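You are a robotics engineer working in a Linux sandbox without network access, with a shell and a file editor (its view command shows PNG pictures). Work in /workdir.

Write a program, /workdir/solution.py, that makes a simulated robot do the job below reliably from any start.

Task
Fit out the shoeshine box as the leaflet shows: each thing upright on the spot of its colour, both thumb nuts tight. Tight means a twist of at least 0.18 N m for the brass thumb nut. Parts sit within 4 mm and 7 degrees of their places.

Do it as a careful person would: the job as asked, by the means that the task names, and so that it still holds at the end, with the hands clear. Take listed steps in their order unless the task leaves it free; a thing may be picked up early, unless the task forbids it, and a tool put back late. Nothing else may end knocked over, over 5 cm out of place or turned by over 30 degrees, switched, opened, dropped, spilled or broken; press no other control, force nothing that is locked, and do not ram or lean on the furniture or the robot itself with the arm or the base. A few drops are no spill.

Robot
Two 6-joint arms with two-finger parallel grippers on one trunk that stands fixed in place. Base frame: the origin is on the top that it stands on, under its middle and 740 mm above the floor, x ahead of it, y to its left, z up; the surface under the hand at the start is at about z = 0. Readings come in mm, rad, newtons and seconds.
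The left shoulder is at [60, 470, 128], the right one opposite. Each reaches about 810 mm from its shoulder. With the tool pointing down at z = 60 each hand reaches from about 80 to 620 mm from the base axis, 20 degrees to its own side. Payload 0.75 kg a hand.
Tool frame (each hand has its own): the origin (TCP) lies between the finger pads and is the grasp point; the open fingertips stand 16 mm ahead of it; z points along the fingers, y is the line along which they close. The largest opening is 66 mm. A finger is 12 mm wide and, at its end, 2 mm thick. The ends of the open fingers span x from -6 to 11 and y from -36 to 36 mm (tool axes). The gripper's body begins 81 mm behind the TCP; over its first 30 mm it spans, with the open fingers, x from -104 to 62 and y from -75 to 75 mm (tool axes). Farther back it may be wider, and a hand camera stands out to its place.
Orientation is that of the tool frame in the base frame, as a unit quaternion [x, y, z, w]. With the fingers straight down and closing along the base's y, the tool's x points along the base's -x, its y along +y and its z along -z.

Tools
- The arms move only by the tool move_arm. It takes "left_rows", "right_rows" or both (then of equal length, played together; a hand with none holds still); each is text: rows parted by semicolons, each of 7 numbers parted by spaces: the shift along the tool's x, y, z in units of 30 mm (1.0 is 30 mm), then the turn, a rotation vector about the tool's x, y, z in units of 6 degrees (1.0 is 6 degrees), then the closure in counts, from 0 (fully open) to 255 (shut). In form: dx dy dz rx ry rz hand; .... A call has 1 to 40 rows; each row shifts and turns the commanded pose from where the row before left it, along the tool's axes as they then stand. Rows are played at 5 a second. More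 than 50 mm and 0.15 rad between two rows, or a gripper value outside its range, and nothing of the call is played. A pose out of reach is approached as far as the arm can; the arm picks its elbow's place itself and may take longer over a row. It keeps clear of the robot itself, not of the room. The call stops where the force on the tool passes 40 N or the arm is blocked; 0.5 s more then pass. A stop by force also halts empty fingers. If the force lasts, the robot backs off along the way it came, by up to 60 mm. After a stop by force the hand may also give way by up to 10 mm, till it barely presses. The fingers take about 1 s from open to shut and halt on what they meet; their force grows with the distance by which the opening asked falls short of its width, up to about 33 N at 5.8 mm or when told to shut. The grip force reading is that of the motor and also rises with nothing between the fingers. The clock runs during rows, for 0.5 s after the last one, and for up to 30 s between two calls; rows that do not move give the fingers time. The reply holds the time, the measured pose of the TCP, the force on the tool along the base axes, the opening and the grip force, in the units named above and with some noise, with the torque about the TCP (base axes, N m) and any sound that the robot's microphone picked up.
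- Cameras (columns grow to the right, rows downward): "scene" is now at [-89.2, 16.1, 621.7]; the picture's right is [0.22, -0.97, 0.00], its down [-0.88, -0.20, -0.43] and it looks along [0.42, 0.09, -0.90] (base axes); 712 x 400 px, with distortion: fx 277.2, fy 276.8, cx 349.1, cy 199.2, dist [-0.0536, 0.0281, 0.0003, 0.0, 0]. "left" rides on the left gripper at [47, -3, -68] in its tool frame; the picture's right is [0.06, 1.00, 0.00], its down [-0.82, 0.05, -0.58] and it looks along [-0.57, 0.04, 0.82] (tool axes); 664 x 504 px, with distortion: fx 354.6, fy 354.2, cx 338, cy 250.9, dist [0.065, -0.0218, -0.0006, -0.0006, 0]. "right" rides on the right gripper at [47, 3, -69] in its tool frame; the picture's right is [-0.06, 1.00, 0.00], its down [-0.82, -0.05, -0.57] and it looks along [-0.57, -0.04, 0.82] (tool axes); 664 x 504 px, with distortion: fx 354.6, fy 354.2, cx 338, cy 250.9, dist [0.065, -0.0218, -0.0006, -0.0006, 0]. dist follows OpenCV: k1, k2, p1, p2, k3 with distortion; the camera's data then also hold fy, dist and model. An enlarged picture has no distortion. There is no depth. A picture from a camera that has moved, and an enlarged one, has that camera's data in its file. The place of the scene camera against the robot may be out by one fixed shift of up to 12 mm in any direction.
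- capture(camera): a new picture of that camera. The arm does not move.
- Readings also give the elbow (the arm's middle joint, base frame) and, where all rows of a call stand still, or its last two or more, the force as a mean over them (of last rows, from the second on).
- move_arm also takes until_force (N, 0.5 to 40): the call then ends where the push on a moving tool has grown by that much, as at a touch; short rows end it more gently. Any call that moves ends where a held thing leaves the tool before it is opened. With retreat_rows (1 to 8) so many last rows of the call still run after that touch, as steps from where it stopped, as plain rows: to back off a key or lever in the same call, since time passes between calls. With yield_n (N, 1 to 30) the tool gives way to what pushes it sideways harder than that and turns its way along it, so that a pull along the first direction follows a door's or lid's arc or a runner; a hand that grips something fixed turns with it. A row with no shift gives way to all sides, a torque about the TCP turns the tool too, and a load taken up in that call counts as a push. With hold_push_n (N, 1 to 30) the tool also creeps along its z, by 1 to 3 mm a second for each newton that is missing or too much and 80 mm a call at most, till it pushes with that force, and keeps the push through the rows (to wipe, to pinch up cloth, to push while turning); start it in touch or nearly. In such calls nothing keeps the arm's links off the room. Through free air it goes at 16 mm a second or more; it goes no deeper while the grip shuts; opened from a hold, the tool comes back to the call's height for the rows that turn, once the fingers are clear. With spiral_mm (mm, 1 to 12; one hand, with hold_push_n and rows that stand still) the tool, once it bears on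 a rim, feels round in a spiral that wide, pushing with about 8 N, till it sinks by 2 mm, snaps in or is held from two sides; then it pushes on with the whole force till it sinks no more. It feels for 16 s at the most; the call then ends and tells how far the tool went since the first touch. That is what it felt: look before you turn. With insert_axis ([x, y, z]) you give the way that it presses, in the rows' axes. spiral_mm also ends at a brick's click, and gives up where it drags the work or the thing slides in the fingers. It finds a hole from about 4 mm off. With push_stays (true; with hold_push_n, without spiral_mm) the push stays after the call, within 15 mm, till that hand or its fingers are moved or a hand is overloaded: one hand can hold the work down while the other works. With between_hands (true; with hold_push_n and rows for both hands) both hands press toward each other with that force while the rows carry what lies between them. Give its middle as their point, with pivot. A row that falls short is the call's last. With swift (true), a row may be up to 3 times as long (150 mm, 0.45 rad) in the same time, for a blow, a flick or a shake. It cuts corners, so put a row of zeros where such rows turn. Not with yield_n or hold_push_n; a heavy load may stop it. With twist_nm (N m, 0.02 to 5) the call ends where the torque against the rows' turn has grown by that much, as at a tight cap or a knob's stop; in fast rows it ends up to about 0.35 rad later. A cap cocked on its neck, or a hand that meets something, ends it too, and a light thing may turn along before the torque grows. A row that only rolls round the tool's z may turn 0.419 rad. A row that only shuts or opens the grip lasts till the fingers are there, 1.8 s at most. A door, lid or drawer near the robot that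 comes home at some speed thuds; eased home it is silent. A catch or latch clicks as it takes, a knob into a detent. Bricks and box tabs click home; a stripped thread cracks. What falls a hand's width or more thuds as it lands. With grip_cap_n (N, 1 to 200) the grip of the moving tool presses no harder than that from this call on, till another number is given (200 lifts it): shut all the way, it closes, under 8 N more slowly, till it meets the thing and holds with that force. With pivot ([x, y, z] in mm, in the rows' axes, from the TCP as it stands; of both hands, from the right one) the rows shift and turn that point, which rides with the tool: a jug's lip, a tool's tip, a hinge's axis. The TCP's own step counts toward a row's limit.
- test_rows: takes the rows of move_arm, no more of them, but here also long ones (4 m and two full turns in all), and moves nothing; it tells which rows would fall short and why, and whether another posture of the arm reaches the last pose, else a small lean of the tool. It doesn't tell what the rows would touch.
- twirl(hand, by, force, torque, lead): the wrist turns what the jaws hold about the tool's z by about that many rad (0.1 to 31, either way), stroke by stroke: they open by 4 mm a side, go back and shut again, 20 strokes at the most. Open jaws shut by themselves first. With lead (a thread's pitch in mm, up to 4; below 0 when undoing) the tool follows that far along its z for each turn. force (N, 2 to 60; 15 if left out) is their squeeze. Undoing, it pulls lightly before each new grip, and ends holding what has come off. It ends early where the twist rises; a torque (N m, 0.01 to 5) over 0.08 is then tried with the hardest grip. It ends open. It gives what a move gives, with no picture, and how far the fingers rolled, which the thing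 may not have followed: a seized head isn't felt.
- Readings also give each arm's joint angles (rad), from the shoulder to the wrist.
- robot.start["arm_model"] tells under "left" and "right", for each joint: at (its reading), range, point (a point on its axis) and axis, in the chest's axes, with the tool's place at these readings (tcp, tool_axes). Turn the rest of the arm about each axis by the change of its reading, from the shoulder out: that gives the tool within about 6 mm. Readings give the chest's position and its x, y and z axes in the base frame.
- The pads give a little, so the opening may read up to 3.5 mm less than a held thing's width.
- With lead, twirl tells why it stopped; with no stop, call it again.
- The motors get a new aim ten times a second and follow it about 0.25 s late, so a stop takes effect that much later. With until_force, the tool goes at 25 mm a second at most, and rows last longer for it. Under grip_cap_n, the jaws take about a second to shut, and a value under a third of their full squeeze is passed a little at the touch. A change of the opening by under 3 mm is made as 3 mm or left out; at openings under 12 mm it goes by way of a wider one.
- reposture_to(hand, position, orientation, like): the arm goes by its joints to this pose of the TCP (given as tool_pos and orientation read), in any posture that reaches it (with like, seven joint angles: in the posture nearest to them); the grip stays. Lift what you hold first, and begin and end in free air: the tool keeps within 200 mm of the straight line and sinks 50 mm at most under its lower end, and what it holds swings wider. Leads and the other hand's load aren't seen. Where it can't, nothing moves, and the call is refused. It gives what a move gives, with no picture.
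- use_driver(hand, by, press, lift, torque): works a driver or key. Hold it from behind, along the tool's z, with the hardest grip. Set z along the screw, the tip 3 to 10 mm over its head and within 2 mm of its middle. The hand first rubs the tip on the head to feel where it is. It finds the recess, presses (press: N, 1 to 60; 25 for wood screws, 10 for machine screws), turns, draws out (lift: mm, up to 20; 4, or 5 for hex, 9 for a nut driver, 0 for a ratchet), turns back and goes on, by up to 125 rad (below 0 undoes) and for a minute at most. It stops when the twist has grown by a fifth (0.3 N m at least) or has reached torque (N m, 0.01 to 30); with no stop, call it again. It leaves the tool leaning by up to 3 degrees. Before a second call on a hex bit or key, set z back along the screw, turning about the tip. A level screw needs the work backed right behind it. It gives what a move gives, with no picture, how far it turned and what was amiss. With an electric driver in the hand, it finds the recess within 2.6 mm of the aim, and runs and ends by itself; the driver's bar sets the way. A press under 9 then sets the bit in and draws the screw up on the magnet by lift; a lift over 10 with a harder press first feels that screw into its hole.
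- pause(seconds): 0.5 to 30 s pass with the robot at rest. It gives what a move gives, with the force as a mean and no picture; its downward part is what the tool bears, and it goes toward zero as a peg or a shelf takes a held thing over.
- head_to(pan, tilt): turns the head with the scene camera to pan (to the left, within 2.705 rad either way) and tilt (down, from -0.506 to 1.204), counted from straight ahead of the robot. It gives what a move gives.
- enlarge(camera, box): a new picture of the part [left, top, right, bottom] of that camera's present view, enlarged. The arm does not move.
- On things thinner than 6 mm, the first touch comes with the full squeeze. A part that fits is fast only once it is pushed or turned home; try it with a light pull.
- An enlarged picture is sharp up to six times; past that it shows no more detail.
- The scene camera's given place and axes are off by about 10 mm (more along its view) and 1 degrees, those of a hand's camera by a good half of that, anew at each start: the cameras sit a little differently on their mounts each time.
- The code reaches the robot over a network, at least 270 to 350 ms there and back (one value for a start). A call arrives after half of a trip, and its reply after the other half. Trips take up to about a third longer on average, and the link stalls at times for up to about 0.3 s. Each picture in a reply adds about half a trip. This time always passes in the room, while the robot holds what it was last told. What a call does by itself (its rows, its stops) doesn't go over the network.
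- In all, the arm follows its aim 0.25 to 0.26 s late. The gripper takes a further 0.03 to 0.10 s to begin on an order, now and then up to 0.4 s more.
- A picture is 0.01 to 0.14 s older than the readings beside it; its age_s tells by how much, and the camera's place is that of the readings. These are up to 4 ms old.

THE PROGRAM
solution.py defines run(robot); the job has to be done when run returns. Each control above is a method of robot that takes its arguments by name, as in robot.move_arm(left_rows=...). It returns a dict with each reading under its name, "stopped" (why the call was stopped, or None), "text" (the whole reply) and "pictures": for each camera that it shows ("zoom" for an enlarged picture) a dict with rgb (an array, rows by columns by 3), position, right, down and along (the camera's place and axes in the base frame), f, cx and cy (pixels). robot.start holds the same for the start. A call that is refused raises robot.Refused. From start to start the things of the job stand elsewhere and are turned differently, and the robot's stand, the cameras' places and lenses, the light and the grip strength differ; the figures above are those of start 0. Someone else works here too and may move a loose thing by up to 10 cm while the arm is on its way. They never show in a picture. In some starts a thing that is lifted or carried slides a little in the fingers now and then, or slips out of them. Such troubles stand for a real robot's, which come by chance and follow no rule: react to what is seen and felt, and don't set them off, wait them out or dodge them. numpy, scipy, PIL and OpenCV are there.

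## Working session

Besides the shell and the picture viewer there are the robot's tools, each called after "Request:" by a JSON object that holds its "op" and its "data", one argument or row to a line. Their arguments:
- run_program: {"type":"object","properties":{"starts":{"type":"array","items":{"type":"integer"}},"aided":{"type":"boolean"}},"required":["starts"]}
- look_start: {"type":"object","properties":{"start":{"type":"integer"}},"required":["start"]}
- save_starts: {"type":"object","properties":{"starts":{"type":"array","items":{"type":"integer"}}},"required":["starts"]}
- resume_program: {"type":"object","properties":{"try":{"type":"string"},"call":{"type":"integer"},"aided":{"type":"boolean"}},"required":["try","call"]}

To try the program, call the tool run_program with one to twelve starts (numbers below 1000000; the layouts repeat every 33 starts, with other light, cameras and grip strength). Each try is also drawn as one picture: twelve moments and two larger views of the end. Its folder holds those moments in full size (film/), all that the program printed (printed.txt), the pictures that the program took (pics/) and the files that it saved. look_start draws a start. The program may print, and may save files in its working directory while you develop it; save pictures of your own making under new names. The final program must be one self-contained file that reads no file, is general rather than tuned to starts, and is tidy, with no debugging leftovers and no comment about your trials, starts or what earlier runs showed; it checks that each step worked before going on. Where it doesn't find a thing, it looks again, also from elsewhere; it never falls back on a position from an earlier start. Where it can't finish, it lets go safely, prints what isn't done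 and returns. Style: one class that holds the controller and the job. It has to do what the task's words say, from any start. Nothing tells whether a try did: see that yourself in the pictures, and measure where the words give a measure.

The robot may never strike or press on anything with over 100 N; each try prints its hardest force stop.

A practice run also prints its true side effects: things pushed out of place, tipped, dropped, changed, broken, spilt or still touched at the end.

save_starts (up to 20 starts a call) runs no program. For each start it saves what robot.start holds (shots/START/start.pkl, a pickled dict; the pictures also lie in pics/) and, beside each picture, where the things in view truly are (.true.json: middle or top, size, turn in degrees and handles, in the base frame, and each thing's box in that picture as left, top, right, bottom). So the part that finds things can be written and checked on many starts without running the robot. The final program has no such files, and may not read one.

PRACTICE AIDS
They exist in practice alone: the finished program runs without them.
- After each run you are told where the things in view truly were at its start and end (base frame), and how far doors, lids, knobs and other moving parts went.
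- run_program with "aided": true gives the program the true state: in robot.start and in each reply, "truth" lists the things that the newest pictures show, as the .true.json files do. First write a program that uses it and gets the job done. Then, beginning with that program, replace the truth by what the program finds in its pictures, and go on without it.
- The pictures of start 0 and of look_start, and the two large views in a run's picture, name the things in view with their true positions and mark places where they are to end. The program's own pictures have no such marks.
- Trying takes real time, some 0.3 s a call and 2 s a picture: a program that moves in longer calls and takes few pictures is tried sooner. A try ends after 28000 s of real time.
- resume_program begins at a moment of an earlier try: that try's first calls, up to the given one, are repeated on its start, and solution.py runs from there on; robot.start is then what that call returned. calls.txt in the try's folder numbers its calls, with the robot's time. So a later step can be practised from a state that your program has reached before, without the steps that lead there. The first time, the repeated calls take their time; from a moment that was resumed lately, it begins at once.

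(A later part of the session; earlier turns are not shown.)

Request:
{"op": "run_program", "data": {
  "starts": [0,3,4,7,8,11,13,15],
  "aided": true
}}

```text
start 0: the program ran to its end; ended at 1741 s after 727 calls; force stops 1, the hardest at 47 N; side effects: none; picture: runs/027_start0/film.png
truly, at the start (base frame, mm): shoeshine box middle [297.0, 81.0, 74.0], turned -83.0 degrees; long divider middle [266.0, 369.0, 34.0], turned -100.0 degrees; short divider middle [197.0, 380.0, 34.0], turned -100.0 degrees; short divider middle [231.0, 374.0, 34.0], turned -100.0 degrees; blue cleaner bottle middle [386.0, -298.0, 48.0], turned 89.0 degrees; white whitener bottle middle [352.0, -358.0, 48.0], turned -14.0 degrees; yellow dauber brush middle [231.0, -120.0, 39.0], turned 125.0 degrees; black cream jar middle [139.0, -281.0, 28.0], turned -74.0 degrees; red cream jar middle [179.0, -206.0, 28.0], turned 151.0 degrees; green cream jar middle [271.0, -255.0, 28.0], turned 126.0 degrees; bridge bar middle [144.0, 42.0, 12.0], turned -90.0 degrees; green footrest middle [433.0, 331.0, 11.0], turned 42.0 degrees; brass thumb nut middle [255.0, -382.0, 8.0], turned -102.0 degrees; brass thumb nut middle [495.0, -344.0, 8.0], turned 14.0 degrees; leaflet middle [573.0, -40.0, 133.0], turned -91.0 degrees; wooden divider holder middle [231.0, 374.0, 13.0], turned -100.0 degrees
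truly, at the end (base frame, mm): shoeshine box middle [297.0, 84.0, 74.0], turned -83.0 degrees; long divider middle [297.0, 84.0, 33.0], turned -83.0 degrees; short divider middle [302.0, 45.0, 33.0], turned -173.0 degrees; short divider middle [293.0, 122.0, 33.0], turned -173.0 degrees; blue cleaner bottle middle [324.0, 166.0, 59.0], turned -98.0 degrees; white whitener bottle middle [333.0, 91.0, 59.0], turned 8.0 degrees; yellow dauber brush middle [343.0, 9.0, 50.0], turned 128.0 degrees; black cream jar middle [139.0, -281.0, 28.0], turned -74.0 degrees; red cream jar middle [262.0, 78.0, 39.0], turned 142.0 degrees; green cream jar middle [271.0, -1.0, 39.0], turned 127.0 degrees; bridge bar middle [297.0, 84.0, 134.0], turned -83.0 degrees; green footrest middle [298.0, 84.0, 145.0], turned -83.0 degrees; brass thumb nut middle [106.0, 61.0, 8.0], turned -53.0 degrees; brass thumb nut middle [282.0, 209.0, 142.0], turned 74.0 degrees; wooden divider holder middle [222.0, 378.0, 13.0], turned -100.0 degrees; leaflet middle [573.0, -40.0, 133.0], turned -91.0 degrees
282 the green jar is not under the hand
355 the right arm cannot reach
372 the right arm cannot reach
388 the right arm cannot reach
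506 no hand can bring the nut 1 to its place
509 no hand can bring the nut 1 to its place
524 the fingers met something at the nut 1
531 the right hand was stopped: stopped in row 5 (right hand): the force on the tool passed its limit at 47 N (the readings are from after the stop); the commanded pose is now the measured one
595 no hand can bring the nut 2 to its place

start 3: the program ran to its end; ended at 950 s after 406 calls; force stops 0; side effects: shine bridge is still touched; picture: runs/027_start3/film.png
truly, at the start (base frame, mm): shoeshine box middle [331.0, 68.0, 74.0], turned -88.0 degrees; long divider middle [288.0, 337.0, 34.0], turned -99.0 degrees; short divider middle [219.0, 348.0, 34.0], turned -99.0 degrees; short divider middle [254.0, 342.0, 34.0], turned -99.0 degrees; blue cleaner bottle middle [423.0, -376.0, 48.0], turned 73.0 degrees; white whitener bottle middle [303.0, -281.0, 48.0], turned -113.0 degrees; yellow dauber brush middle [465.0, 13.0, 39.0], turned 104.0 degrees; black cream jar middle [388.0, -122.0, 28.0], turned -6.0 degrees; red cream jar middle [407.0, -213.0, 28.0], turned 94.0 degrees; green cream jar middle [78.0, -162.0, 28.0], turned 141.0 degrees; bridge bar middle [105.0, 245.0, 12.0], turned 106.0 degrees; green footrest middle [382.0, 349.0, 11.0], turned 98.0 degrees; brass thumb nut middle [469.0, -114.0, 8.0], turned 164.0 degrees; brass thumb nut middle [510.0, -211.0, 8.0], turned -108.0 degrees; wooden divider holder middle [254.0, 342.0, 13.0], turned -99.0 degrees; leaflet middle [619.0, 91.0, 133.0], turned -91.0 degrees
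truly, at the end (base frame, mm): shoeshine box middle [331.0, 69.0, 74.0], turned -88.0 degrees; long divider middle [331.0, 69.0, 33.0], turned -88.0 degrees; short divider middle [331.0, 30.0, 33.0], turned 2.0 degrees; short divider middle [329.0, 108.0, 33.0], turned 2.0 degrees; blue cleaner bottle middle [365.0, 152.0, 59.0], turned 3.0 degrees; white whitener bottle middle [368.0, 69.0, 59.0], turned -90.0 degrees; yellow dauber brush middle [367.0, -7.0, 50.0], turned 91.0 degrees; black cream jar middle [292.0, 142.0, 39.0], turned -73.0 degrees; red cream jar middle [296.0, 68.0, 39.0], turned 121.0 degrees; green cream jar middle [297.0, -11.0, 39.0], turned -149.0 degrees; bridge bar middle [331.0, 70.0, 134.0], turned 92.0 degrees; green footrest middle [382.0, 349.0, 11.0], turned 98.0 degrees; brass thumb nut middle [469.0, -114.0, 8.0], turned 164.0 degrees; brass thumb nut middle [510.0, -211.0, 8.0], turned -108.0 degrees; leaflet middle [619.0, 91.0, 133.0], turned -91.0 degrees; wooden divider holder middle [241.0, 345.0, 13.0], turned -99.0 degrees
406 the bar does not go home

start 4: the program ran to its end; ended at 911 s after 376 calls; force stops 0; side effects: shine bridge is still touched; picture: runs/027_start4/film.png
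truly, at the start (base frame, mm): shoeshine box middle [337.0, 71.0, 74.0], turned -90.0 degrees; long divider middle [275.0, 374.0, 34.0], turned -90.0 degrees; short divider middle [205.0, 374.0, 34.0], turned -90.0 degrees; short divider middle [240.0, 374.0, 34.0], turned -90.0 degrees; blue cleaner bottle middle [335.0, -284.0, 48.0], turned -179.0 degrees; white whitener bottle middle [568.0, -121.0, 48.0], turned 87.0 degrees; yellow dauber brush middle [303.0, -357.0, 39.0], turned 116.0 degrees; black cream jar middle [166.0, -162.0, 28.0], turned -26.0 degrees; red cream jar middle [394.0, -180.0, 28.0], turned -56.0 degrees; green cream jar middle [309.0, -109.0, 28.0], turned 79.0 degrees; bridge bar middle [188.0, 109.0, 12.0], turned 96.0 degrees; green footrest middle [397.0, 320.0, 11.0], turned -150.0 degrees; brass thumb nut middle [479.0, 88.0, 8.0], turned -56.0 degrees; brass thumb nut middle [151.0, -66.0, 8.0], turned -16.0 degrees; wooden divider holder middle [240.0, 374.0, 13.0], turned -90.0 degrees; leaflet middle [628.0, 154.0, 133.0], turned -89.0 degrees
truly, at the end (base frame, mm): shoeshine box middle [337.0, 72.0, 74.0], turned -90.0 degrees; long divider middle [337.0, 72.0, 33.0], turned -90.0 degrees; short divider middle [337.0, 33.0, 33.0], turned 180.0 degrees; short divider middle [338.0, 110.0, 33.0], turned 180.0 degrees; blue cleaner bottle middle [370.0, 154.0, 59.0], turned 90.0 degrees; white whitener bottle middle [372.0, 73.0, 59.0], turned 121.0 degrees; yellow dauber brush middle [372.0, -7.0, 50.0], turned -29.0 degrees; black cream jar middle [300.0, 149.0, 39.0], turned 105.0 degrees; red cream jar middle [301.0, 71.0, 39.0], turned -45.0 degrees; green cream jar middle [300.0, -8.0, 39.0], turned -45.0 degrees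; bridge bar middle [337.0, 73.0, 134.0], turned 90.0 degrees; green footrest middle [397.0, 320.0, 11.0], turned -150.0 degrees; brass thumb nut middle [479.0, 88.0, 8.0], turned -56.0 degrees; brass thumb nut middle [151.0, -66.0, 8.0], turned -16.0 degrees; wooden divider holder middle [228.0, 377.0, 13.0], turned -89.0 degrees; leaflet middle [628.0, 154.0, 133.0], turned -89.0 degrees
376 the bar does not go home

start 7: the program ran to its end; ended at 587 s after 227 calls; force stops 0; side effects: shine cleaner is still touched; picture: runs/027_start7/film.png
truly, at the start (base frame, mm): shoeshine box middle [330.0, 32.0, 74.0], turned -96.0 degrees; long divider middle [323.0, 333.0, 34.0], turned -78.0 degrees; short divider middle [255.0, 319.0, 34.0], turned -78.0 degrees; short divider middle [289.0, 326.0, 34.0], turned -78.0 degrees; blue cleaner bottle middle [379.0, -195.0, 48.0], turned -90.0 degrees; white whitener bottle middle [395.0, -311.0, 48.0], turned 10.0 degrees; yellow dauber brush middle [128.0, -171.0, 39.0], turned -105.0 degrees; black cream jar middle [197.0, -96.0, 28.0], turned -102.0 degrees; red cream jar middle [318.0, -268.0, 28.0], turned 125.0 degrees; green cream jar middle [516.0, -259.0, 28.0], turned 154.0 degrees; bridge bar middle [144.0, 98.0, 12.0], turned -102.0 degrees; green footrest middle [532.0, 423.0, 11.0], turned 54.0 degrees; brass thumb nut middle [302.0, -398.0, 8.0], turned -66.0 degrees; brass thumb nut middle [201.0, -272.0, 8.0], turned -71.0 degrees; leaflet middle [586.0, 75.0, 133.0], turned -76.0 degrees; wooden divider holder middle [289.0, 326.0, 13.0], turned -78.0 degrees
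truly, at the end (base frame, mm): shoeshine box middle [330.0, 32.0, 74.0], turned -96.0 degrees; long divider middle [330.0, 32.0, 33.0], turned -96.0 degrees; short divider middle [326.0, -7.0, 33.0], turned -6.0 degrees; short divider middle [335.0, 71.0, 33.0], turned -6.0 degrees; blue cleaner bottle middle [373.0, -199.0, 66.0], turned -89.0 degrees; white whitener bottle middle [366.0, 30.0, 59.0], turned 53.0 degrees; yellow dauber brush middle [357.0, -50.0, 50.0], turned -96.0 degrees; black cream jar middle [197.0, -96.0, 28.0], turned -102.0 degrees; red cream jar middle [318.0, -268.0, 28.0], turned 125.0 degrees; green cream jar middle [516.0, -259.0, 28.0], turned 154.0 degrees; bridge bar middle [144.0, 98.0, 12.0], turned -102.0 degrees; green footrest middle [532.0, 423.0, 11.0], turned 54.0 degrees; brass thumb nut middle [302.0, -398.0, 8.0], turned -66.0 degrees; brass thumb nut middle [201.0, -272.0, 8.0], turned -71.0 degrees; wooden divider holder middle [283.0, 327.0, 13.0], turned -78.0 degrees; leaflet middle [586.0, 75.0, 133.0], turned -76.0 degrees
227 the blue bottle cannot be set down as it is held

start 8: the program ran to its end; ended at 946 s after 393 calls; force stops 0; side effects: shine bridge is still touched; picture: runs/027_start8/film.png
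truly, at the start (base frame, mm): shoeshine box middle [367.0, -26.0, 74.0], turned -94.0 degrees; long divider middle [225.0, 284.0, 34.0], turned -90.0 degrees; short divider middle [155.0, 283.0, 34.0], turned -90.0 degrees; short divider middle [190.0, 283.0, 34.0], turned -90.0 degrees; blue cleaner bottle middle [332.0, -433.0, 48.0], turned -48.0 degrees; white whitener bottle middle [473.0, -348.0, 48.0], turned 162.0 degrees; yellow dauber brush middle [259.0, -320.0, 39.0], turned -153.0 degrees; black cream jar middle [81.0, -208.0, 28.0], turned 98.0 degrees; red cream jar middle [386.0, -310.0, 28.0], turned 90.0 degrees; green cream jar middle [404.0, -233.0, 28.0], turned -58.0 degrees; bridge bar middle [192.0, -2.0, 12.0], turned -73.0 degrees; green footrest middle [405.0, 236.0, 11.0], turned 100.0 degrees; brass thumb nut middle [202.0, -212.0, 8.0], turned 144.0 degrees; brass thumb nut middle [460.0, -432.0, 8.0], turned -104.0 degrees; leaflet middle [631.0, -117.0, 133.0], turned -90.0 degrees; wooden divider holder middle [190.0, 283.0, 13.0], turned -90.0 degrees
truly, at the end (base frame, mm): shoeshine box middle [367.0, -26.0, 74.0], turned -94.0 degrees; long divider middle [367.0, -26.0, 33.0], turned -94.0 degrees; short divider middle [365.0, -66.0, 33.0], turned 176.0 degrees; short divider middle [369.0, 12.0, 33.0], turned -4.0 degrees; blue cleaner bottle middle [407.0, 50.0, 59.0], turned -4.0 degrees; white whitener bottle middle [402.0, -28.0, 59.0], turned -153.0 degrees; yellow dauber brush middle [397.0, -106.0, 50.0], turned -138.0 degrees; black cream jar middle [340.0, 55.0, 39.0], turned 56.0 degrees; red cream jar middle [331.0, -27.0, 39.0], turned 102.0 degrees; green cream jar middle [327.0, -102.0, 39.0], turned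 -63.0 degrees; bridge bar middle [367.0, -25.0, 134.0], turned -94.0 degrees; green footrest middle [405.0, 236.0, 11.0], turned 100.0 degrees; brass thumb nut middle [202.0, -212.0, 8.0], turned 144.0 degrees; brass thumb nut middle [460.0, -432.0, 8.0], turned -104.0 degrees; leaflet middle [631.0, -117.0, 133.0], turned -90.0 degrees; wooden divider holder middle [181.0, 285.0, 13.0], turned -90.0 degrees
285 the red jar is not under the hand
393 the bar does not go home

start 11: the program ran to its end; ended at 716 s after 301 calls; force stops 0; side effects: shine cleaner is still touched; picture: runs/027_start11/film.png
truly, at the start (base frame, mm): shoeshine box middle [340.0, 80.0, 74.0], turned -89.0 degrees; long divider middle [326.0, 342.0, 34.0], turned -113.0 degrees; short divider middle [262.0, 369.0, 34.0], turned -113.0 degrees; short divider middle [294.0, 355.0, 34.0], turned -113.0 degrees; blue cleaner bottle middle [185.0, -154.0, 48.0], turned -100.0 degrees; white whitener bottle middle [207.0, -321.0, 48.0], turned -128.0 degrees; yellow dauber brush middle [365.0, -259.0, 39.0], turned 88.0 degrees; black cream jar middle [379.0, -370.0, 28.0], turned 12.0 degrees; red cream jar middle [109.0, 73.0, 28.0], turned -109.0 degrees; green cream jar middle [557.0, -354.0, 28.0], turned -14.0 degrees; bridge bar middle [63.0, 252.0, 12.0], turned 129.0 degrees; green footrest middle [468.0, 202.0, 11.0], turned -89.0 degrees; brass thumb nut middle [455.0, -259.0, 8.0], turned 168.0 degrees; brass thumb nut middle [274.0, -103.0, 8.0], turned 14.0 degrees; wooden divider holder middle [294.0, 355.0, 13.0], turned -113.0 degrees; leaflet middle [629.0, 163.0, 133.0], turned -92.0 degrees
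truly, at the end (base frame, mm): shoeshine box middle [340.0, 80.0, 74.0], turned -89.0 degrees; long divider middle [340.0, 80.0, 33.0], turned 91.0 degrees; short divider middle [340.0, 41.0, 33.0], turned 1.0 degrees; short divider middle [340.0, 118.0, 33.0], turned 1.0 degrees; blue cleaner bottle middle [148.0, -3.0, 66.0], turned -94.0 degrees; white whitener bottle middle [376.0, 82.0, 59.0], turned -120.0 degrees; yellow dauber brush middle [375.0, 2.0, 50.0], turned 166.0 degrees; black cream jar middle [379.0, -370.0, 28.0], turned 12.0 degrees; red cream jar middle [109.0, 73.0, 28.0], turned -109.0 degrees; green cream jar middle [557.0, -354.0, 28.0], turned -14.0 degrees; bridge bar middle [63.0, 252.0, 12.0], turned 129.0 degrees; green footrest middle [468.0, 202.0, 11.0], turned -89.0 degrees; brass thumb nut middle [455.0, -259.0, 8.0], turned 168.0 degrees; wooden divider holder middle [280.0, 361.0, 13.0], turned -113.0 degrees
301 the blue bottle cannot be set down as it is held

start 13: the program ran to its end; ended at 168 s after 63 calls; force stops 0; side effects: none; picture: runs/027_start13/film.png
truly, at the start (base frame, mm): shoeshine box middle [350.0, 85.0, 74.0], turned -95.0 degrees; long divider middle [237.0, 366.0, 34.0], turned -61.0 degrees; short divider middle [176.0, 331.0, 34.0], turned -61.0 degrees; short divider middle [207.0, 348.0, 34.0], turned -61.0 degrees; blue cleaner bottle middle [376.0, -193.0, 48.0], turned 176.0 degrees; white whitener bottle middle [373.0, -106.0, 48.0], turned 10.0 degrees; yellow dauber brush middle [233.0, -389.0, 39.0], turned -33.0 degrees; black cream jar middle [454.0, -242.0, 28.0], turned 171.0 degrees; red cream jar middle [148.0, -80.0, 28.0], turned -85.0 degrees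; green cream jar middle [275.0, -223.0, 28.0], turned -14.0 degrees; bridge bar middle [218.0, 108.0, 12.0], turned -87.0 degrees; green footrest middle [407.0, 333.0, 11.0], turned 140.0 degrees; brass thumb nut middle [153.0, -281.0, 8.0], turned -131.0 degrees; brass thumb nut middle [549.0, -376.0, 8.0], turned 150.0 degrees; leaflet middle [605.0, 137.0, 133.0], turned -90.0 degrees; wooden divider holder middle [207.0, 348.0, 13.0], turned -61.0 degrees
truly, at the end (base frame, mm): shoeshine box middle [350.0, 85.0, 74.0], turned -95.0 degrees; long divider middle [350.0, 85.0, 33.0], turned -95.0 degrees; short divider middle [173.0, 331.0, 34.0], turned -60.0 degrees; short divider middle [204.0, 348.0, 34.0], turned -60.0 degrees; blue cleaner bottle middle [376.0, -193.0, 48.0], turned 176.0 degrees; white whitener bottle middle [373.0, -106.0, 48.0], turned 10.0 degrees; yellow dauber brush middle [233.0, -389.0, 39.0], turned -33.0 degrees; black cream jar middle [454.0, -242.0, 28.0], turned 171.0 degrees; red cream jar middle [148.0, -80.0, 28.0], turned -85.0 degrees; green cream jar middle [275.0, -223.0, 28.0], turned -14.0 degrees; bridge bar middle [218.0, 108.0, 12.0], turned -87.0 degrees; green footrest middle [407.0, 333.0, 11.0], turned 140.0 degrees; brass thumb nut middle [153.0, -281.0, 8.0], turned -131.0 degrees; brass thumb nut middle [549.0, -376.0, 8.0], turned 150.0 degrees; wooden divider holder middle [204.0, 348.0, 13.0], turned -60.0 degrees
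63 the left hand has no clear way

start 15: the program ran to its end; ended at 290 s after 104 calls; force stops 0; side effects: none; picture: runs/027_start15/film.png
truly, at the start (base frame, mm): shoeshine box middle [332.0, 47.0, 74.0], turned 178.0 degrees; long divider middle [259.0, 290.0, 34.0], turned -67.0 degrees; short divider middle [194.0, 263.0, 34.0], turned -67.0 degrees; short divider middle [227.0, 276.0, 34.0], turned -67.0 degrees; blue cleaner bottle middle [518.0, -377.0, 48.0], turned -62.0 degrees; white whitener bottle middle [432.0, -320.0, 48.0], turned -79.0 degrees; yellow dauber brush middle [421.0, -162.0, 39.0], turned -161.0 degrees; black cream jar middle [278.0, -296.0, 28.0], turned 141.0 degrees; red cream jar middle [217.0, -463.0, 28.0], turned 110.0 degrees; green cream jar middle [405.0, -432.0, 28.0], turned 81.0 degrees; bridge bar middle [120.0, -115.0, 12.0], turned 90.0 degrees; green footrest middle [418.0, 301.0, 11.0], turned -119.0 degrees; brass thumb nut middle [373.0, -237.0, 8.0], turned 105.0 degrees; brass thumb nut middle [237.0, -89.0, 8.0], turned 31.0 degrees; wooden divider holder middle [227.0, 276.0, 13.0], turned -67.0 degrees; leaflet middle [622.0, -12.0, 133.0], turned -92.0 degrees
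truly, at the end (base frame, mm): shoeshine box middle [332.0, 47.0, 74.0], turned 178.0 degrees; long divider middle [332.0, 47.0, 33.0], turned -2.0 degrees; short divider middle [193.0, 262.0, 34.0], turned -67.0 degrees; short divider middle [225.0, 276.0, 34.0], turned -67.0 degrees; blue cleaner bottle middle [518.0, -377.0, 48.0], turned -62.0 degrees; white whitener bottle middle [432.0, -320.0, 48.0], turned -79.0 degrees; yellow dauber brush middle [421.0, -162.0, 39.0], turned -161.0 degrees; black cream jar middle [278.0, -296.0, 28.0], turned 141.0 degrees; red cream jar middle [217.0, -463.0, 28.0], turned 110.0 degrees; green cream jar middle [405.0, -432.0, 28.0], turned 81.0 degrees; bridge bar middle [120.0, -115.0, 12.0], turned 90.0 degrees; green footrest middle [418.0, 301.0, 11.0], turned -119.0 degrees; brass thumb nut middle [373.0, -237.0, 8.0], turned 105.0 degrees; brass thumb nut middle [237.0, -89.0, 8.0], turned 31.0 degrees; wooden divider holder middle [225.0, 276.0, 13.0], turned -67.0 degrees
104 the left hand was stopped: stopped in row 31 (left hand): the arm was blocked (upper arm on something outside); the commanded pose is now the measured one
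```

```bash
cd /workdir; for r in runs/027*; do echo "$r: $(grep -c DONE $r/log.txt) done; gates $(grep -E '  gate' $r/log.txt | awk '{printf "%s:%s ", $2, $4}')"; grep -E "TROUBLE|STOP|twist|heard" $r/log.txt | grep -v "torque grew" | cut -c1-150; done
```

```text
runs/027_start0: 11 done; gates 30:24.5 44:37.7 31:25.2 22:15.9 44:37.3 31:24.6 22:15.8 25:20.1 13:9.9 11:4.6 
TROUBLE 282 the green jar is not under the hand
TROUBLE 355 the right arm cannot reach
TROUBLE 372 the right arm cannot reach
TROUBLE 388 the right arm cannot reach
TROUBLE 506 no hand can bring the nut 1 to its place
TROUBLE 509 no hand can bring the nut 1 to its place
TROUBLE 524 the fingers met something at the nut 1
531 move_arm STOP stopped in row 5 (right hand): the force on the tool passed its limit at 47 N (the readings are from after the stop); the commanded 
TROUBLE 531 the right hand was stopped: stopped in row 5 (right hand): the force on the tool passed its limit at 47 N (the readings are from after the
TROUBLE 595 no hand can bring the nut 2 to its place
  twist [-0.05, 0.05, 0.23] height 0.657288577272567 -0.029059233261194084
  twist [-0.1, 0.15, 0.44] height 0.6883520672122074 -0.06731476124234348
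runs/027_start11: 5 done; gates 30:22.2 44:35.2 31:21.8 22:13.7 44:41.2 31:36.0 44:37.0 31:24.7 22:16.2 
TROUBLE 301 the blue bottle cannot be set down as it is held
runs/027_start13: 1 done; gates 30:20.9 
TROUBLE 63 the left hand has no clear way
runs/027_start15: 1 done; gates 30:29.0 30:30.5 30:30.0 30:23.8 
104 move_arm STOP stopped in row 31 (left hand): the arm was blocked (upper arm on something outside); the commanded pose is now the measured one the 
TROUBLE 104 the left hand was stopped: stopped in row 31 (left hand): the arm was blocked (upper arm on something outside); the commanded pose is now 
runs/027_start3: 9 done; gates 30:22.8 44:37.3 31:24.3 22:15.8 44:37.7 31:25.7 22:16.0 25:18.3 
TROUBLE 406 the bar does not go home
runs/027_start4: 9 done; gates 30:21.4 44:37.2 31:24.7 22:14.7 44:37.5 31:23.8 22:15.4 25:16.7 
TROUBLE 376 the bar does not go home
runs/027_start7: 5 done; gates 30:27.8 44:36.0 31:22.8 22:15.9 44:37.5 31:25.3 22:16.3 
TROUBLE 227 the blue bottle cannot be set down as it is held
runs/027_start8: 9 done; gates 30:24.3 44:35.2 31:23.9 22:11.4 44:34.6 31:22.2 22:15.8 25:24.0 25:17.8 
TROUBLE 285 the red jar is not under the hand
TROUBLE 393 the bar does not go home
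```

```bash
cd /workdir; ls; ls src dev tmp runs | head -150; wc -l src/*
```

```text
__pycache__
dev
pics
runs
shots
solution.py
src
start0
tmp
dev:
ba.py
cal21.pkl
cal21.py
carve.npz
carve.py
dims.py
dims2.py
e1.py
e2.py
e3.py
e4.py
explib.py
fit1.pkl
fit1.py
fit2.pkl
fit2.py
fit3.pkl
fit3.py
fit4.py
fitf.py
id1.py
kin.py
models.py
plan_all.py
replay.py
vis.py

runs:
002_start1
004_start10
005_start0
006_start21
007_start21
008_start21
008_start5
009_start21
009_start5
010_start21
011_start0
011_start21
012_start0
013_start0
014_start0
014_start21
015_start0
015_start21
016_start0
016_start21
017_start0
017_start21
018_start0
019_start0
019_start21
020_start0
020_start2
020_start21
020_start3
021_start3
022_start3
023_start2
024_start2
025_start2
026_start2
027_start0
027_start11
027_start13
027_start15
027_start3
027_start4
027_start7
027_start8

src:
build.sh
dbg.py
p1_geometry.py
p2_vision.py
p4_control.py
p5_plan.py
p6_job.py
t1.py
t2.py
t3.py
t4.py
t5.py

tmp:
a.png
b.png
bp.py
drift.py
g.png
grid.py
h.py
id_009_start21.png
id_009_start5.png
lg.sh
m0.png
m1.png
m2.png
m3.png
mont.py
o0.jpg
o1.jpg
o2.jpg
o3.jpg
o4.jpg
o5.jpg
o6.jpg
o7.jpg
o8.jpg
o9.jpg
r1.py
r2.py
    5 src/build.sh
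  102 src/dbg.py
  382 src/p1_geometry.py
  223 src/p2_vision.py
  328 src/p4_control.py
  183 src/p5_plan.py
  196 src/p6_job.py
   25 src/t1.py
   28 src/t2.py
   14 src/t3.py
   39 src/t4.py
   38 src/t5.py
 1563 total
```

```bash
cd /workdir; cat src/p1_geometry.py
```

```text
"""Fits out the shoeshine box as its leaflet shows.

Every thing has a small solid model whose edges are fitted to the pictures. One Kalman filter
joins these fits into the places of the things and the errors of the arms and cameras. Grasps
and paths are planned over a height map of the table. Lengths are in mm, angles in rad, and a
pose is a 4 x 4 matrix.
"""
import math
from functools import lru_cache
from itertools import product
from types import SimpleNamespace

import cv2
import numpy as np
from scipy.spatial import ConvexHull
from scipy.spatial.transform import Rotation


# ---------------------------------------------------------------------------- poses

def shift(x=0.0, y=0.0, z=0.0):
    pose = np.eye(4)
    pose[:3, 3] = x, y, z
    return pose


def turn(x=0.0, y=0.0, z=0.0):
    pose = np.eye(4)
    pose[:3, :3] = cv2.Rodrigues(np.array([x, y, z], float))[0]
    return pose


def twist(six):
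    """The pose with this shift and rotation vector."""
    pose = turn(*six[3:])
    pose[:3, 3] = six[:3]
    return pose


def untwist(pose):
    return np.r_[pose[:3, 3], Rotation.from_matrix(pose[:3, :3]).as_rotvec()]


def inverse(pose):
    back = np.eye(4)
    back[:3, :3] = pose[:3, :3].T
    back[:3, 3] = -pose[:3, :3].T @ pose[:3, 3]
    return back


def apply(pose, points):
    return np.asarray(points) @ pose[:3, :3].T + pose[:3, 3]


def slerp(start, end, share):
    return start @ twist(share * untwist(inverse(start) @ end))


def yaw_of(pose):
    return math.atan2(pose[1, 0], pose[0, 0])


def tilt_of(pose):
    return math.acos(np.clip(pose[2, 2], -1, 1))


def level(pose, z):
    """The upright pose at the same place and heading, at height z."""
    return shift(pose[0, 3], pose[1, 3], z) @ turn(z=yaw_of(pose))


# ---------------------------------------------------------------------------- solids

COLOURS = dict(
    table=(150, 147, 137), dark=(95, 58, 40), floor=(150, 118, 80), light=(150, 112, 65),
    brass=(160, 120, 25), blue=(35, 80, 170), white=(195, 197, 210), yellow=(180, 145, 25),
    black=(35, 35, 40), red=(165, 40, 40), green=(45, 115, 55), sole=(38, 68, 62),
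    shade=(75, 56, 32), hole=(25, 18, 14), bore=(150, 112, 25), robot=(28, 28, 30),
    rib=(40, 40, 42), paper=(190, 190, 195))


def solid(corners, colour, lines=(), rings=(), cone=None):
    """A convex body, with the lines, rings and round side that a camera may see as edges."""
    corners = np.array(corners, float)
    planes = np.unique(ConvexHull(corners).equations.round(6), axis=0)
    faces = planes[:, :3].copy()
    if cone:
        faces[:, 0], faces[:, 1] = np.hypot(faces[:, 0], faces[:, 1]), 0
    middle = (corners.min(0) + corners.max(0)) / 2
    return SimpleNamespace(
        corners=corners, planes=planes, faces=faces, colour=COLOURS[colour], middle=middle,
        radius=np.linalg.norm(corners - middle, axis=1).max(),
        lines=[(corners[i], corners[j]) for i, j in lines], rings=rings, cone=cone)


def block(xs, ys, zs, colour):
    lines = [(i, i | bit) for i in range(8) for bit in (1, 2, 4) if not i & bit]
    return solid(list(product(xs, ys, zs)), colour, lines)


def cone(low, high, colour, x=0.0, y=0.0, rings=(0, 1), side=True):
    """An upright cone between two circles, each given as (radius, height)."""
    around = np.arange(32) * np.pi / 16
    circles = [(x, y, *low), (x, y, *high)]
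    corners = [(x + 1.002 * r * np.cos(a), y + 1.002 * r * np.sin(a), z)
               for r, z in (low, high) for a in around]
    body = solid(corners, colour, rings=[circles[i] for i in rings], cone=circles)
    body.cone = circles if side else None
    return body


def disc(radius, z, colour, x=0.0, y=0.0):
    return cone((radius, z), (radius, z + 0.05), colour, x, y, rings=(1,), side=False)


def wedge(corners, colour, lines=()):
    """A wedge that rises from its first corner to its third, cut into steps for the height map."""
    body = solid(corners, colour, lines)
    (low, y, foot), (high, _, top) = corners[0], corners[2]
    back = body.corners[:, 0].min()
    body.steps = [np.array(list(product((low + (high - low) * k / 20, back), (-y, y),
                                        [foot + (top - foot) * (k + 1) / 20]))) for k in range(20)]
    return body


def skin(solids, spacing, facing):
    """Points over those faces of the solids that do not look away from a direction."""
    points = []
    for body in solids:
        hull = ConvexHull(body.corners)
        for a, b, c in body.corners[hull.simplices[hull.equations[:, :3] @ facing > -0.3]]:
            n = int(max(np.linalg.norm([b - a, c - a, c - b], axis=1)) / spacing * 1.5) + 1
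            i, j = np.nonzero(np.add.outer(np.arange(n + 1), np.arange(n + 1)) <= n)
            points.append(a + np.outer(i / n, b - a) + np.outer(j / n, c - a))
    points = np.vstack(points)
    thinned = points[np.unique(np.round(points / spacing), axis=0, return_index=True)[1]]
    return np.vstack([thinned] + [body.corners for body in solids if len(body.corners) < 20])


# ---------------------------------------------------------------------------- the things

FLOOR, RIM, POST_TOP, STUD_TOP, STUD_X, SLOT_X = 12.0, 46.0, 122.0, 147.0, 126.0, 39.0
BAR_TOP = POST_TOP + 12
FINGERTIP, PADS = shift(3.6, 0, 15.8), shift(3.6, 0, 8)
LEANS = (-0.45, -0.22, 0, 0.17, 0.34, 0.51, 0.68)
SPOTS = dict(blue=(-79, 35), white=(0, 35), yellow=(79, 35),
             black=(-79, -35), red=(0, -35), green=(79, -35))
SOLE = [(-84, 0), (-80.2, 11.3), (-67.4, 19.3), (-51.7, 21), (-26.3, 18.4), (0, 18.3),
        (25.7, 27.6), (43.9, 30.3), (61.3, 30.2), (74.8, 25.6), (82.5, 17), (84.8, 8.5),
        (74.4, -8.6), (62.3, -19.4), (42.9, -29.2), (26.2, -30.3), (-24.5, -23.1), (-66, -19.7),
        (-79.8, -12.1)]


def box_solids():
    solids = [block((-116, 116), (-68, 68), (4, FLOOR), "floor")]
    for s in (-1, 1):
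        solids += [block((-124, 124), (68 * s, 76 * s), (4, RIM), "dark"),
                   block((116 * s, 124 * s), (-68, 68), (4, RIM), "dark"),
                   block((116 * s, 135.8 * s), (-19.8, 19.8), (FLOOR, POST_TOP), "dark"),
                   cone((4, POST_TOP), (4, STUD_TOP), "brass", STUD_X * s, rings=(), side=False)]
        for t in (-1, 1):
            solids.append(block((110 * s, 116 * s), (2.9 * t, 6.9 * t), (FLOOR, 42), "dark"))
            solids += [block((x + 2.9 * t, x + 6.9 * t), (62 * s, 68 * s), (FLOOR, 42), "dark")
                       for x in (-SLOT_X, SLOT_X)]
    return solids + [disc(22, FLOOR, colour, *spot) for colour, spot in SPOTS.items()]


def holder_solids():
    return [block((-50, 50), (-45, 45), (0, 12), "dark")] + [
        block((-45, 45), (y + 4.2 * s, y + 8.2 * s), (12, 26), "dark")
        for y in (-35, 0, 35) for s in (-1, 1)]


def divider_solids(upper, lower):
    """A divider from its upper and lower stretches; the walls of an upper notch lie in shade."""
    walls = [x for xs in upper for x in xs][1:-1]
    return ([block(xs, (-2.5, 2.5), (22, 44), "light") for xs in upper]
            + [block(xs, (-2.5, 2.5), (0, 22), "light") for xs in lower]
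            + [solid(block((x - 0.02, x + 0.02), (-2.48, 2.48), (22, 43.98), "shade").corners,
                     "shade") for x in walls])


def bottle_solids(colour):
    return [cone((20, 0), (20, 69.5), colour), cone((20, 69.5), (10, 79), colour, rings=()),
            cone((12.7, 80), (12.7, 94.8), colour)]


def jar_solids(colour):
    return [cone((23, 0), (23, 32), colour, rings=(0,)),
            cone((23, 32), (20.5, 40), colour, rings=(), side=False),
            cone((22.3, 40), (22.3, 55.6), colour)]


def brush_solids():
    return [cone((16, 0), (15, 17), "black", rings=(), side=False),
            cone((17, 17), (17, 27.3), "yellow"),
            cone((17, 27.3), (8, 33), "yellow", rings=(), side=False),
            cone((8, 33), (8, 60), "yellow", rings=()),
            cone((8, 60), (10.2, 75), "yellow", rings=(1,))]


def nut_solids():
    return [cone((9, 0), (9, 5.4), "brass", rings=(), side=False),
            cone((15.15, 5.4), (15, 16), "brass"), disc(4.2, 16, "bore")]


def bar_solids():
    solids = [block((-140, 140), (-15.9, 15.9), (0, 12), "dark")]
    for s in (-1, 1):
        solids += [disc(4.65, 12, "hole", STUD_X * s),
                   cone((4, 12), (3.4, 23), "light", 35 * s, rings=(), side=False)]
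    return solids


def footrest_solids():
    solids = []
    for part in ([16, 17, 18, 0, 1, 2, 3, 4], [4, 5, 15, 16], list(range(5, 16))):
        n = len(part)
        lines = [(i + k, (i + 1) % n + k) for i in range(n) for k in (0, n)
                 if (part[(i + 1) % n] - part[i]) % len(SOLE) == 1]
        solids.append(solid([(*SOLE[i], z) for z in (0, 12) for i in part], "sole", lines))
    return (solids + [disc(4.3, 12, "hole", x) for x in (-35, 35)]
            + [block((-49.9, -43.1), (-17.8, 17.8), (12, 21.6), "rib")]
            + [block((x - 2, x + 2), (-12.1, 20), (12, 13), "rib") for x in (8, 18, 48, 58)])


def leaflet_solids():
    corners = [(x, y, z) for y in (-210, 210) for x, z in ((0, 0), (-193, 0), (-153, 265))]
    return [wedge(corners, "paper", [(0, 3), (2, 5), (0, 2), (3, 5)])]


def kind(solids, symmetry=1, width=0.0, tip=0.0, offsets=(0,), seats=(), gates=()):
    """What is known of a sort of thing.

    symmetry: how many turns about its upright leave it the same (24 stands for round);
    width, tip, offsets: its width in the grip, the fingertips' height and their places along it;
    seats: its places in the box; gates: heights over the seat where it may catch on the way in.
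    """
    return SimpleNamespace(
        solids=solids, width=width, tip=tip, offsets=offsets, seats=seats, gates=gates,
        grasps=[shift(offset, 0, tip + 5 * abs(math.sin(lean))) @ turn(z=flip) @ turn(y=np.pi - lean)
                @ inverse(FINGERTIP) for offset, lean, flip
                in product(offsets, LEANS, (0,) if symmetry > 1 else (0, np.pi))],
        turns=[turn(z=2 * np.pi * k / symmetry) for k in range(symmetry)], round=symmetry > 2,
        top=max(body.corners[:, 2].max() for body in solids),
        skin=skin(solids, 5, (0, 0, -1)) if seats else None)


def cell_kind(solids, colour, width, tip):
    return kind(solids, 24, width, tip, seats=[shift(*SPOTS[colour], FLOOR)], gates=(44,))


SHORT_DIVIDER = kind(divider_solids([(-67, 67)], [(-67, -3), (3, 67)]), 2, 5, 23,
                     (-42, -33, -24), gates=(44, 31, 22),
                     seats=[shift(x, 0, FLOOR) @ turn(z=np.pi / 2) for x in (-SLOT_X, SLOT_X)])
NUT = kind(nut_solids(), 24, 29.5, 4, (-3.3,), [shift(x, 0, BAR_TOP) for x in (-STUD_X, STUD_X)],
           (13,))
KINDS = {
    "box": kind(box_solids()),
    "leaflet": kind(leaflet_solids()),
    "holder": kind(holder_solids(), 2),
    "long divider": kind(
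        divider_solids([(-115, -42.2), (-35.8, 35.8), (42.2, 115)], [(-115, 115)]), 2, 5, 23,
        (-60, -15, 0, 15, 60), [shift(z=FLOOR)], (30,)),
    "short divider 1": SHORT_DIVIDER,
    "short divider 2": SHORT_DIVIDER,
    "brush": cell_kind(brush_solids(), "yellow", 18, 52),
    "white bottle": cell_kind(bottle_solids("white"), "white", 40, 54),
    "blue bottle": cell_kind(bottle_solids("blue"), "blue", 40, 54),
    "green jar": cell_kind(jar_solids("green"), "green", 44.6, 41),
    "red jar": cell_kind(jar_solids("red"), "red", 44.6, 41),
    "black jar": cell_kind(jar_solids("black"), "black", 44.6, 41),
    "bar": kind(bar_solids(), 2, 32, 3, (-60, -15, 0, 15, 60), [shift(z=POST_TOP)], (25,)),
    "nut 1": NUT,
    "nut 2": NUT,
    "footrest": kind(footrest_solids(), 1, 43, 4, (-14,), [shift(z=BAR_TOP)], (11,)),
}
STEPS = [name for name in KINDS if KINDS[name].seats]


# ---------------------------------------------------------------------------- the robot

HANDS = ("left", "right")
UPPER_ARM, FOREARM, WRIST = 305.9, 300.0, 199.7
LOWEST = np.array([-2.9, -1.5, 0.28, -1.6, 0.2, -2.95])
HIGHEST = np.array([2.9, 1.38, 2.8, 1.6, 2.14, 2.95])
LEVERS = np.array([600, 600, 450, 250, 250, 250])
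CLOSURES = ((0, 5.6, 9.9, 22.1, 34.9, 49.9, 66), (255, 235, 215, 170, 120, 60, 0))
HAND_BODY = [block((-38, 30), (-76, 76), (-110, -81), "robot"),
             block((38, 62), (-14, 14), (-100, -71), "robot"),
             block((-114, -38), (-24, 24), (-140, -92), "robot"),
             block((-40, 32), (-32, 32), (-225, -110), "robot")]
LINK = [block((-33, 33), (-33, 33), (-20, 310), "robot")]
ARM_BASE = [cone((108, 0), (108, 16), "robot"), cone((74, 16), (74, 78), "robot"),
            cone((52, 78), (52, 165), "robot"), block((-210, -60), (-55, 55), (0, 70), "robot")]
POLE = [cone((56, 0), (56, 20), "robot"), cone((40, 20), (40, 130), "robot"),
        wedge([(x, y, z) for y in (-32, 32) for x, z in ((25, 130), (-40, 130), (-210, 560))],
              "robot")]


def links(shoulder, joints):
    """The frames of upper arm, forearm and tool; the z of each runs along its link."""
    waist, lift, elbow, roll, pitch, spin = joints
    upper = shift(*shoulder) @ turn(z=waist) @ turn(y=lift)
    fore = upper @ shift(z=UPPER_ARM) @ turn(y=elbow)
    tool = fore @ shift(z=FOREARM) @ turn(z=roll) @ turn(y=pitch) @ turn(z=spin) @ shift(z=WRIST)
    return upper, fore, tool


def joints_for(shoulder, tool):
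    """The joints, elbow up, that give this pose; beyond reach, those of the stretched arm."""
    x, y, z = tool[:3, 3] - WRIST * tool[:3, 2] - shoulder
    out = math.hypot(x, y)
    bend = (out * out + z * z - UPPER_ARM ** 2 - FOREARM ** 2) / (2 * UPPER_ARM * FOREARM)
    elbow = math.acos(max(-1.0, min(1.0, bend)))
    waist = math.atan2(y, x)
    lift = math.atan2(out, z) - math.atan2(FOREARM * math.sin(elbow),
                                           UPPER_ARM + FOREARM * math.cos(elbow))
    rest = (turn(z=waist) @ turn(y=lift + elbow)).T @ tool
    return np.array([waist, lift, elbow, math.atan2(rest[1, 2], rest[0, 2]),
                     math.acos(max(-1.0, min(1.0, rest[2, 2]))),
                     math.atan2(rest[2, 1], -rest[2, 0])])


def joint_errors(errors, joints):
    """How far the joints stand from their readings: offsets, and give under the arm's weight."""
    upper, fore = math.sin(joints[1]), math.sin(joints[1] + joints[2])
    hand = math.sin(joints[1] + joints[2] + joints[4])
    return errors[:6] + (0, errors[6] * upper + errors[7] * fore, errors[8] * fore, 0,
                         errors[9] * hand, 0)


@lru_cache(maxsize=64)
def finger_solids(opening):
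    sections = [((-1.35, 8.6), (-0.1, 1.5), 15.8), ((-19, 18.3), (4.9, 23.5), -33),
                ((-27, 26), (7.2, 27), -55), ((-27, 28), (9.7, 27), -81)]
    return [solid([(x, s * (opening / 2 + y), z) for xs, ys, z in sections
                   for x, y in product(xs, ys)], "robot", [(0, 2), (2, 3), (0, 4), (3, 7)])
            for s in (-1, 1)]


@lru_cache(maxsize=64)
def hand_skin(opening):
    return np.vstack([skin(finger_solids(opening), 3.5, (0, 0, 1)), skin(HAND_BODY, 7, (0, 0, 1))])


# ---------------------------------------------------------------------------- height map

MAP_CORNER, MAP_CELL, MAP_SHAPE = np.array([-260, -860]), 2.0, (860, 540)
MARGINS = (2, 4, 8, 14, 26, 40)
WALL_X = 735


def height_maps(bodies):
    """How high things stand over each cell of the table, grown by each of the margins."""
    heights = np.full(MAP_SHAPE, -50, np.float32)
    parts = [apply(pose, corners) for pose, solids in bodies for body in solids
             for corners in getattr(body, "steps", [body.corners])]
    for corners in sorted(parts, key=lambda corners: corners[:, 2].max()):
        cells = np.round((corners[:, :2] - MAP_CORNER) / MAP_CELL).astype(np.int32)
        cv2.fillConvexPoly(heights, cv2.convexHull(cells), float(corners[:, 2].max()))
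    heights[:, int((WALL_X - MAP_CORNER[0]) / MAP_CELL):] = 1000
    sizes = [2 * int(margin / MAP_CELL) + 1 for margin in MARGINS]
    return [cv2.dilate(heights, cv2.getStructuringElement(cv2.MORPH_ELLIPSE, (size, size)))
            + margin * (0.7 + margin / 100) for size, margin in zip(sizes, MARGINS)]


def clearance(maps, points, floor):
    """The widest margin that all points keep; 0 if they touch a thing or are under floor."""
    if points[:, 2].min() < floor:
        return 0
    cells = ((points[:, :2] - MAP_CORNER) / MAP_CELL + 0.5).astype(int)
    index = np.ravel_multi_index((cells[:, 1], cells[:, 0]), MAP_SHAPE, mode="clip")
    heights = points[:, 2]
    for margin, grown in zip(MARGINS[::-1], maps[::-1]):
        near = heights < grown.take(index)
        if not near.any():
            return margin
        index, heights = index[near], heights[near]
    return 0
```

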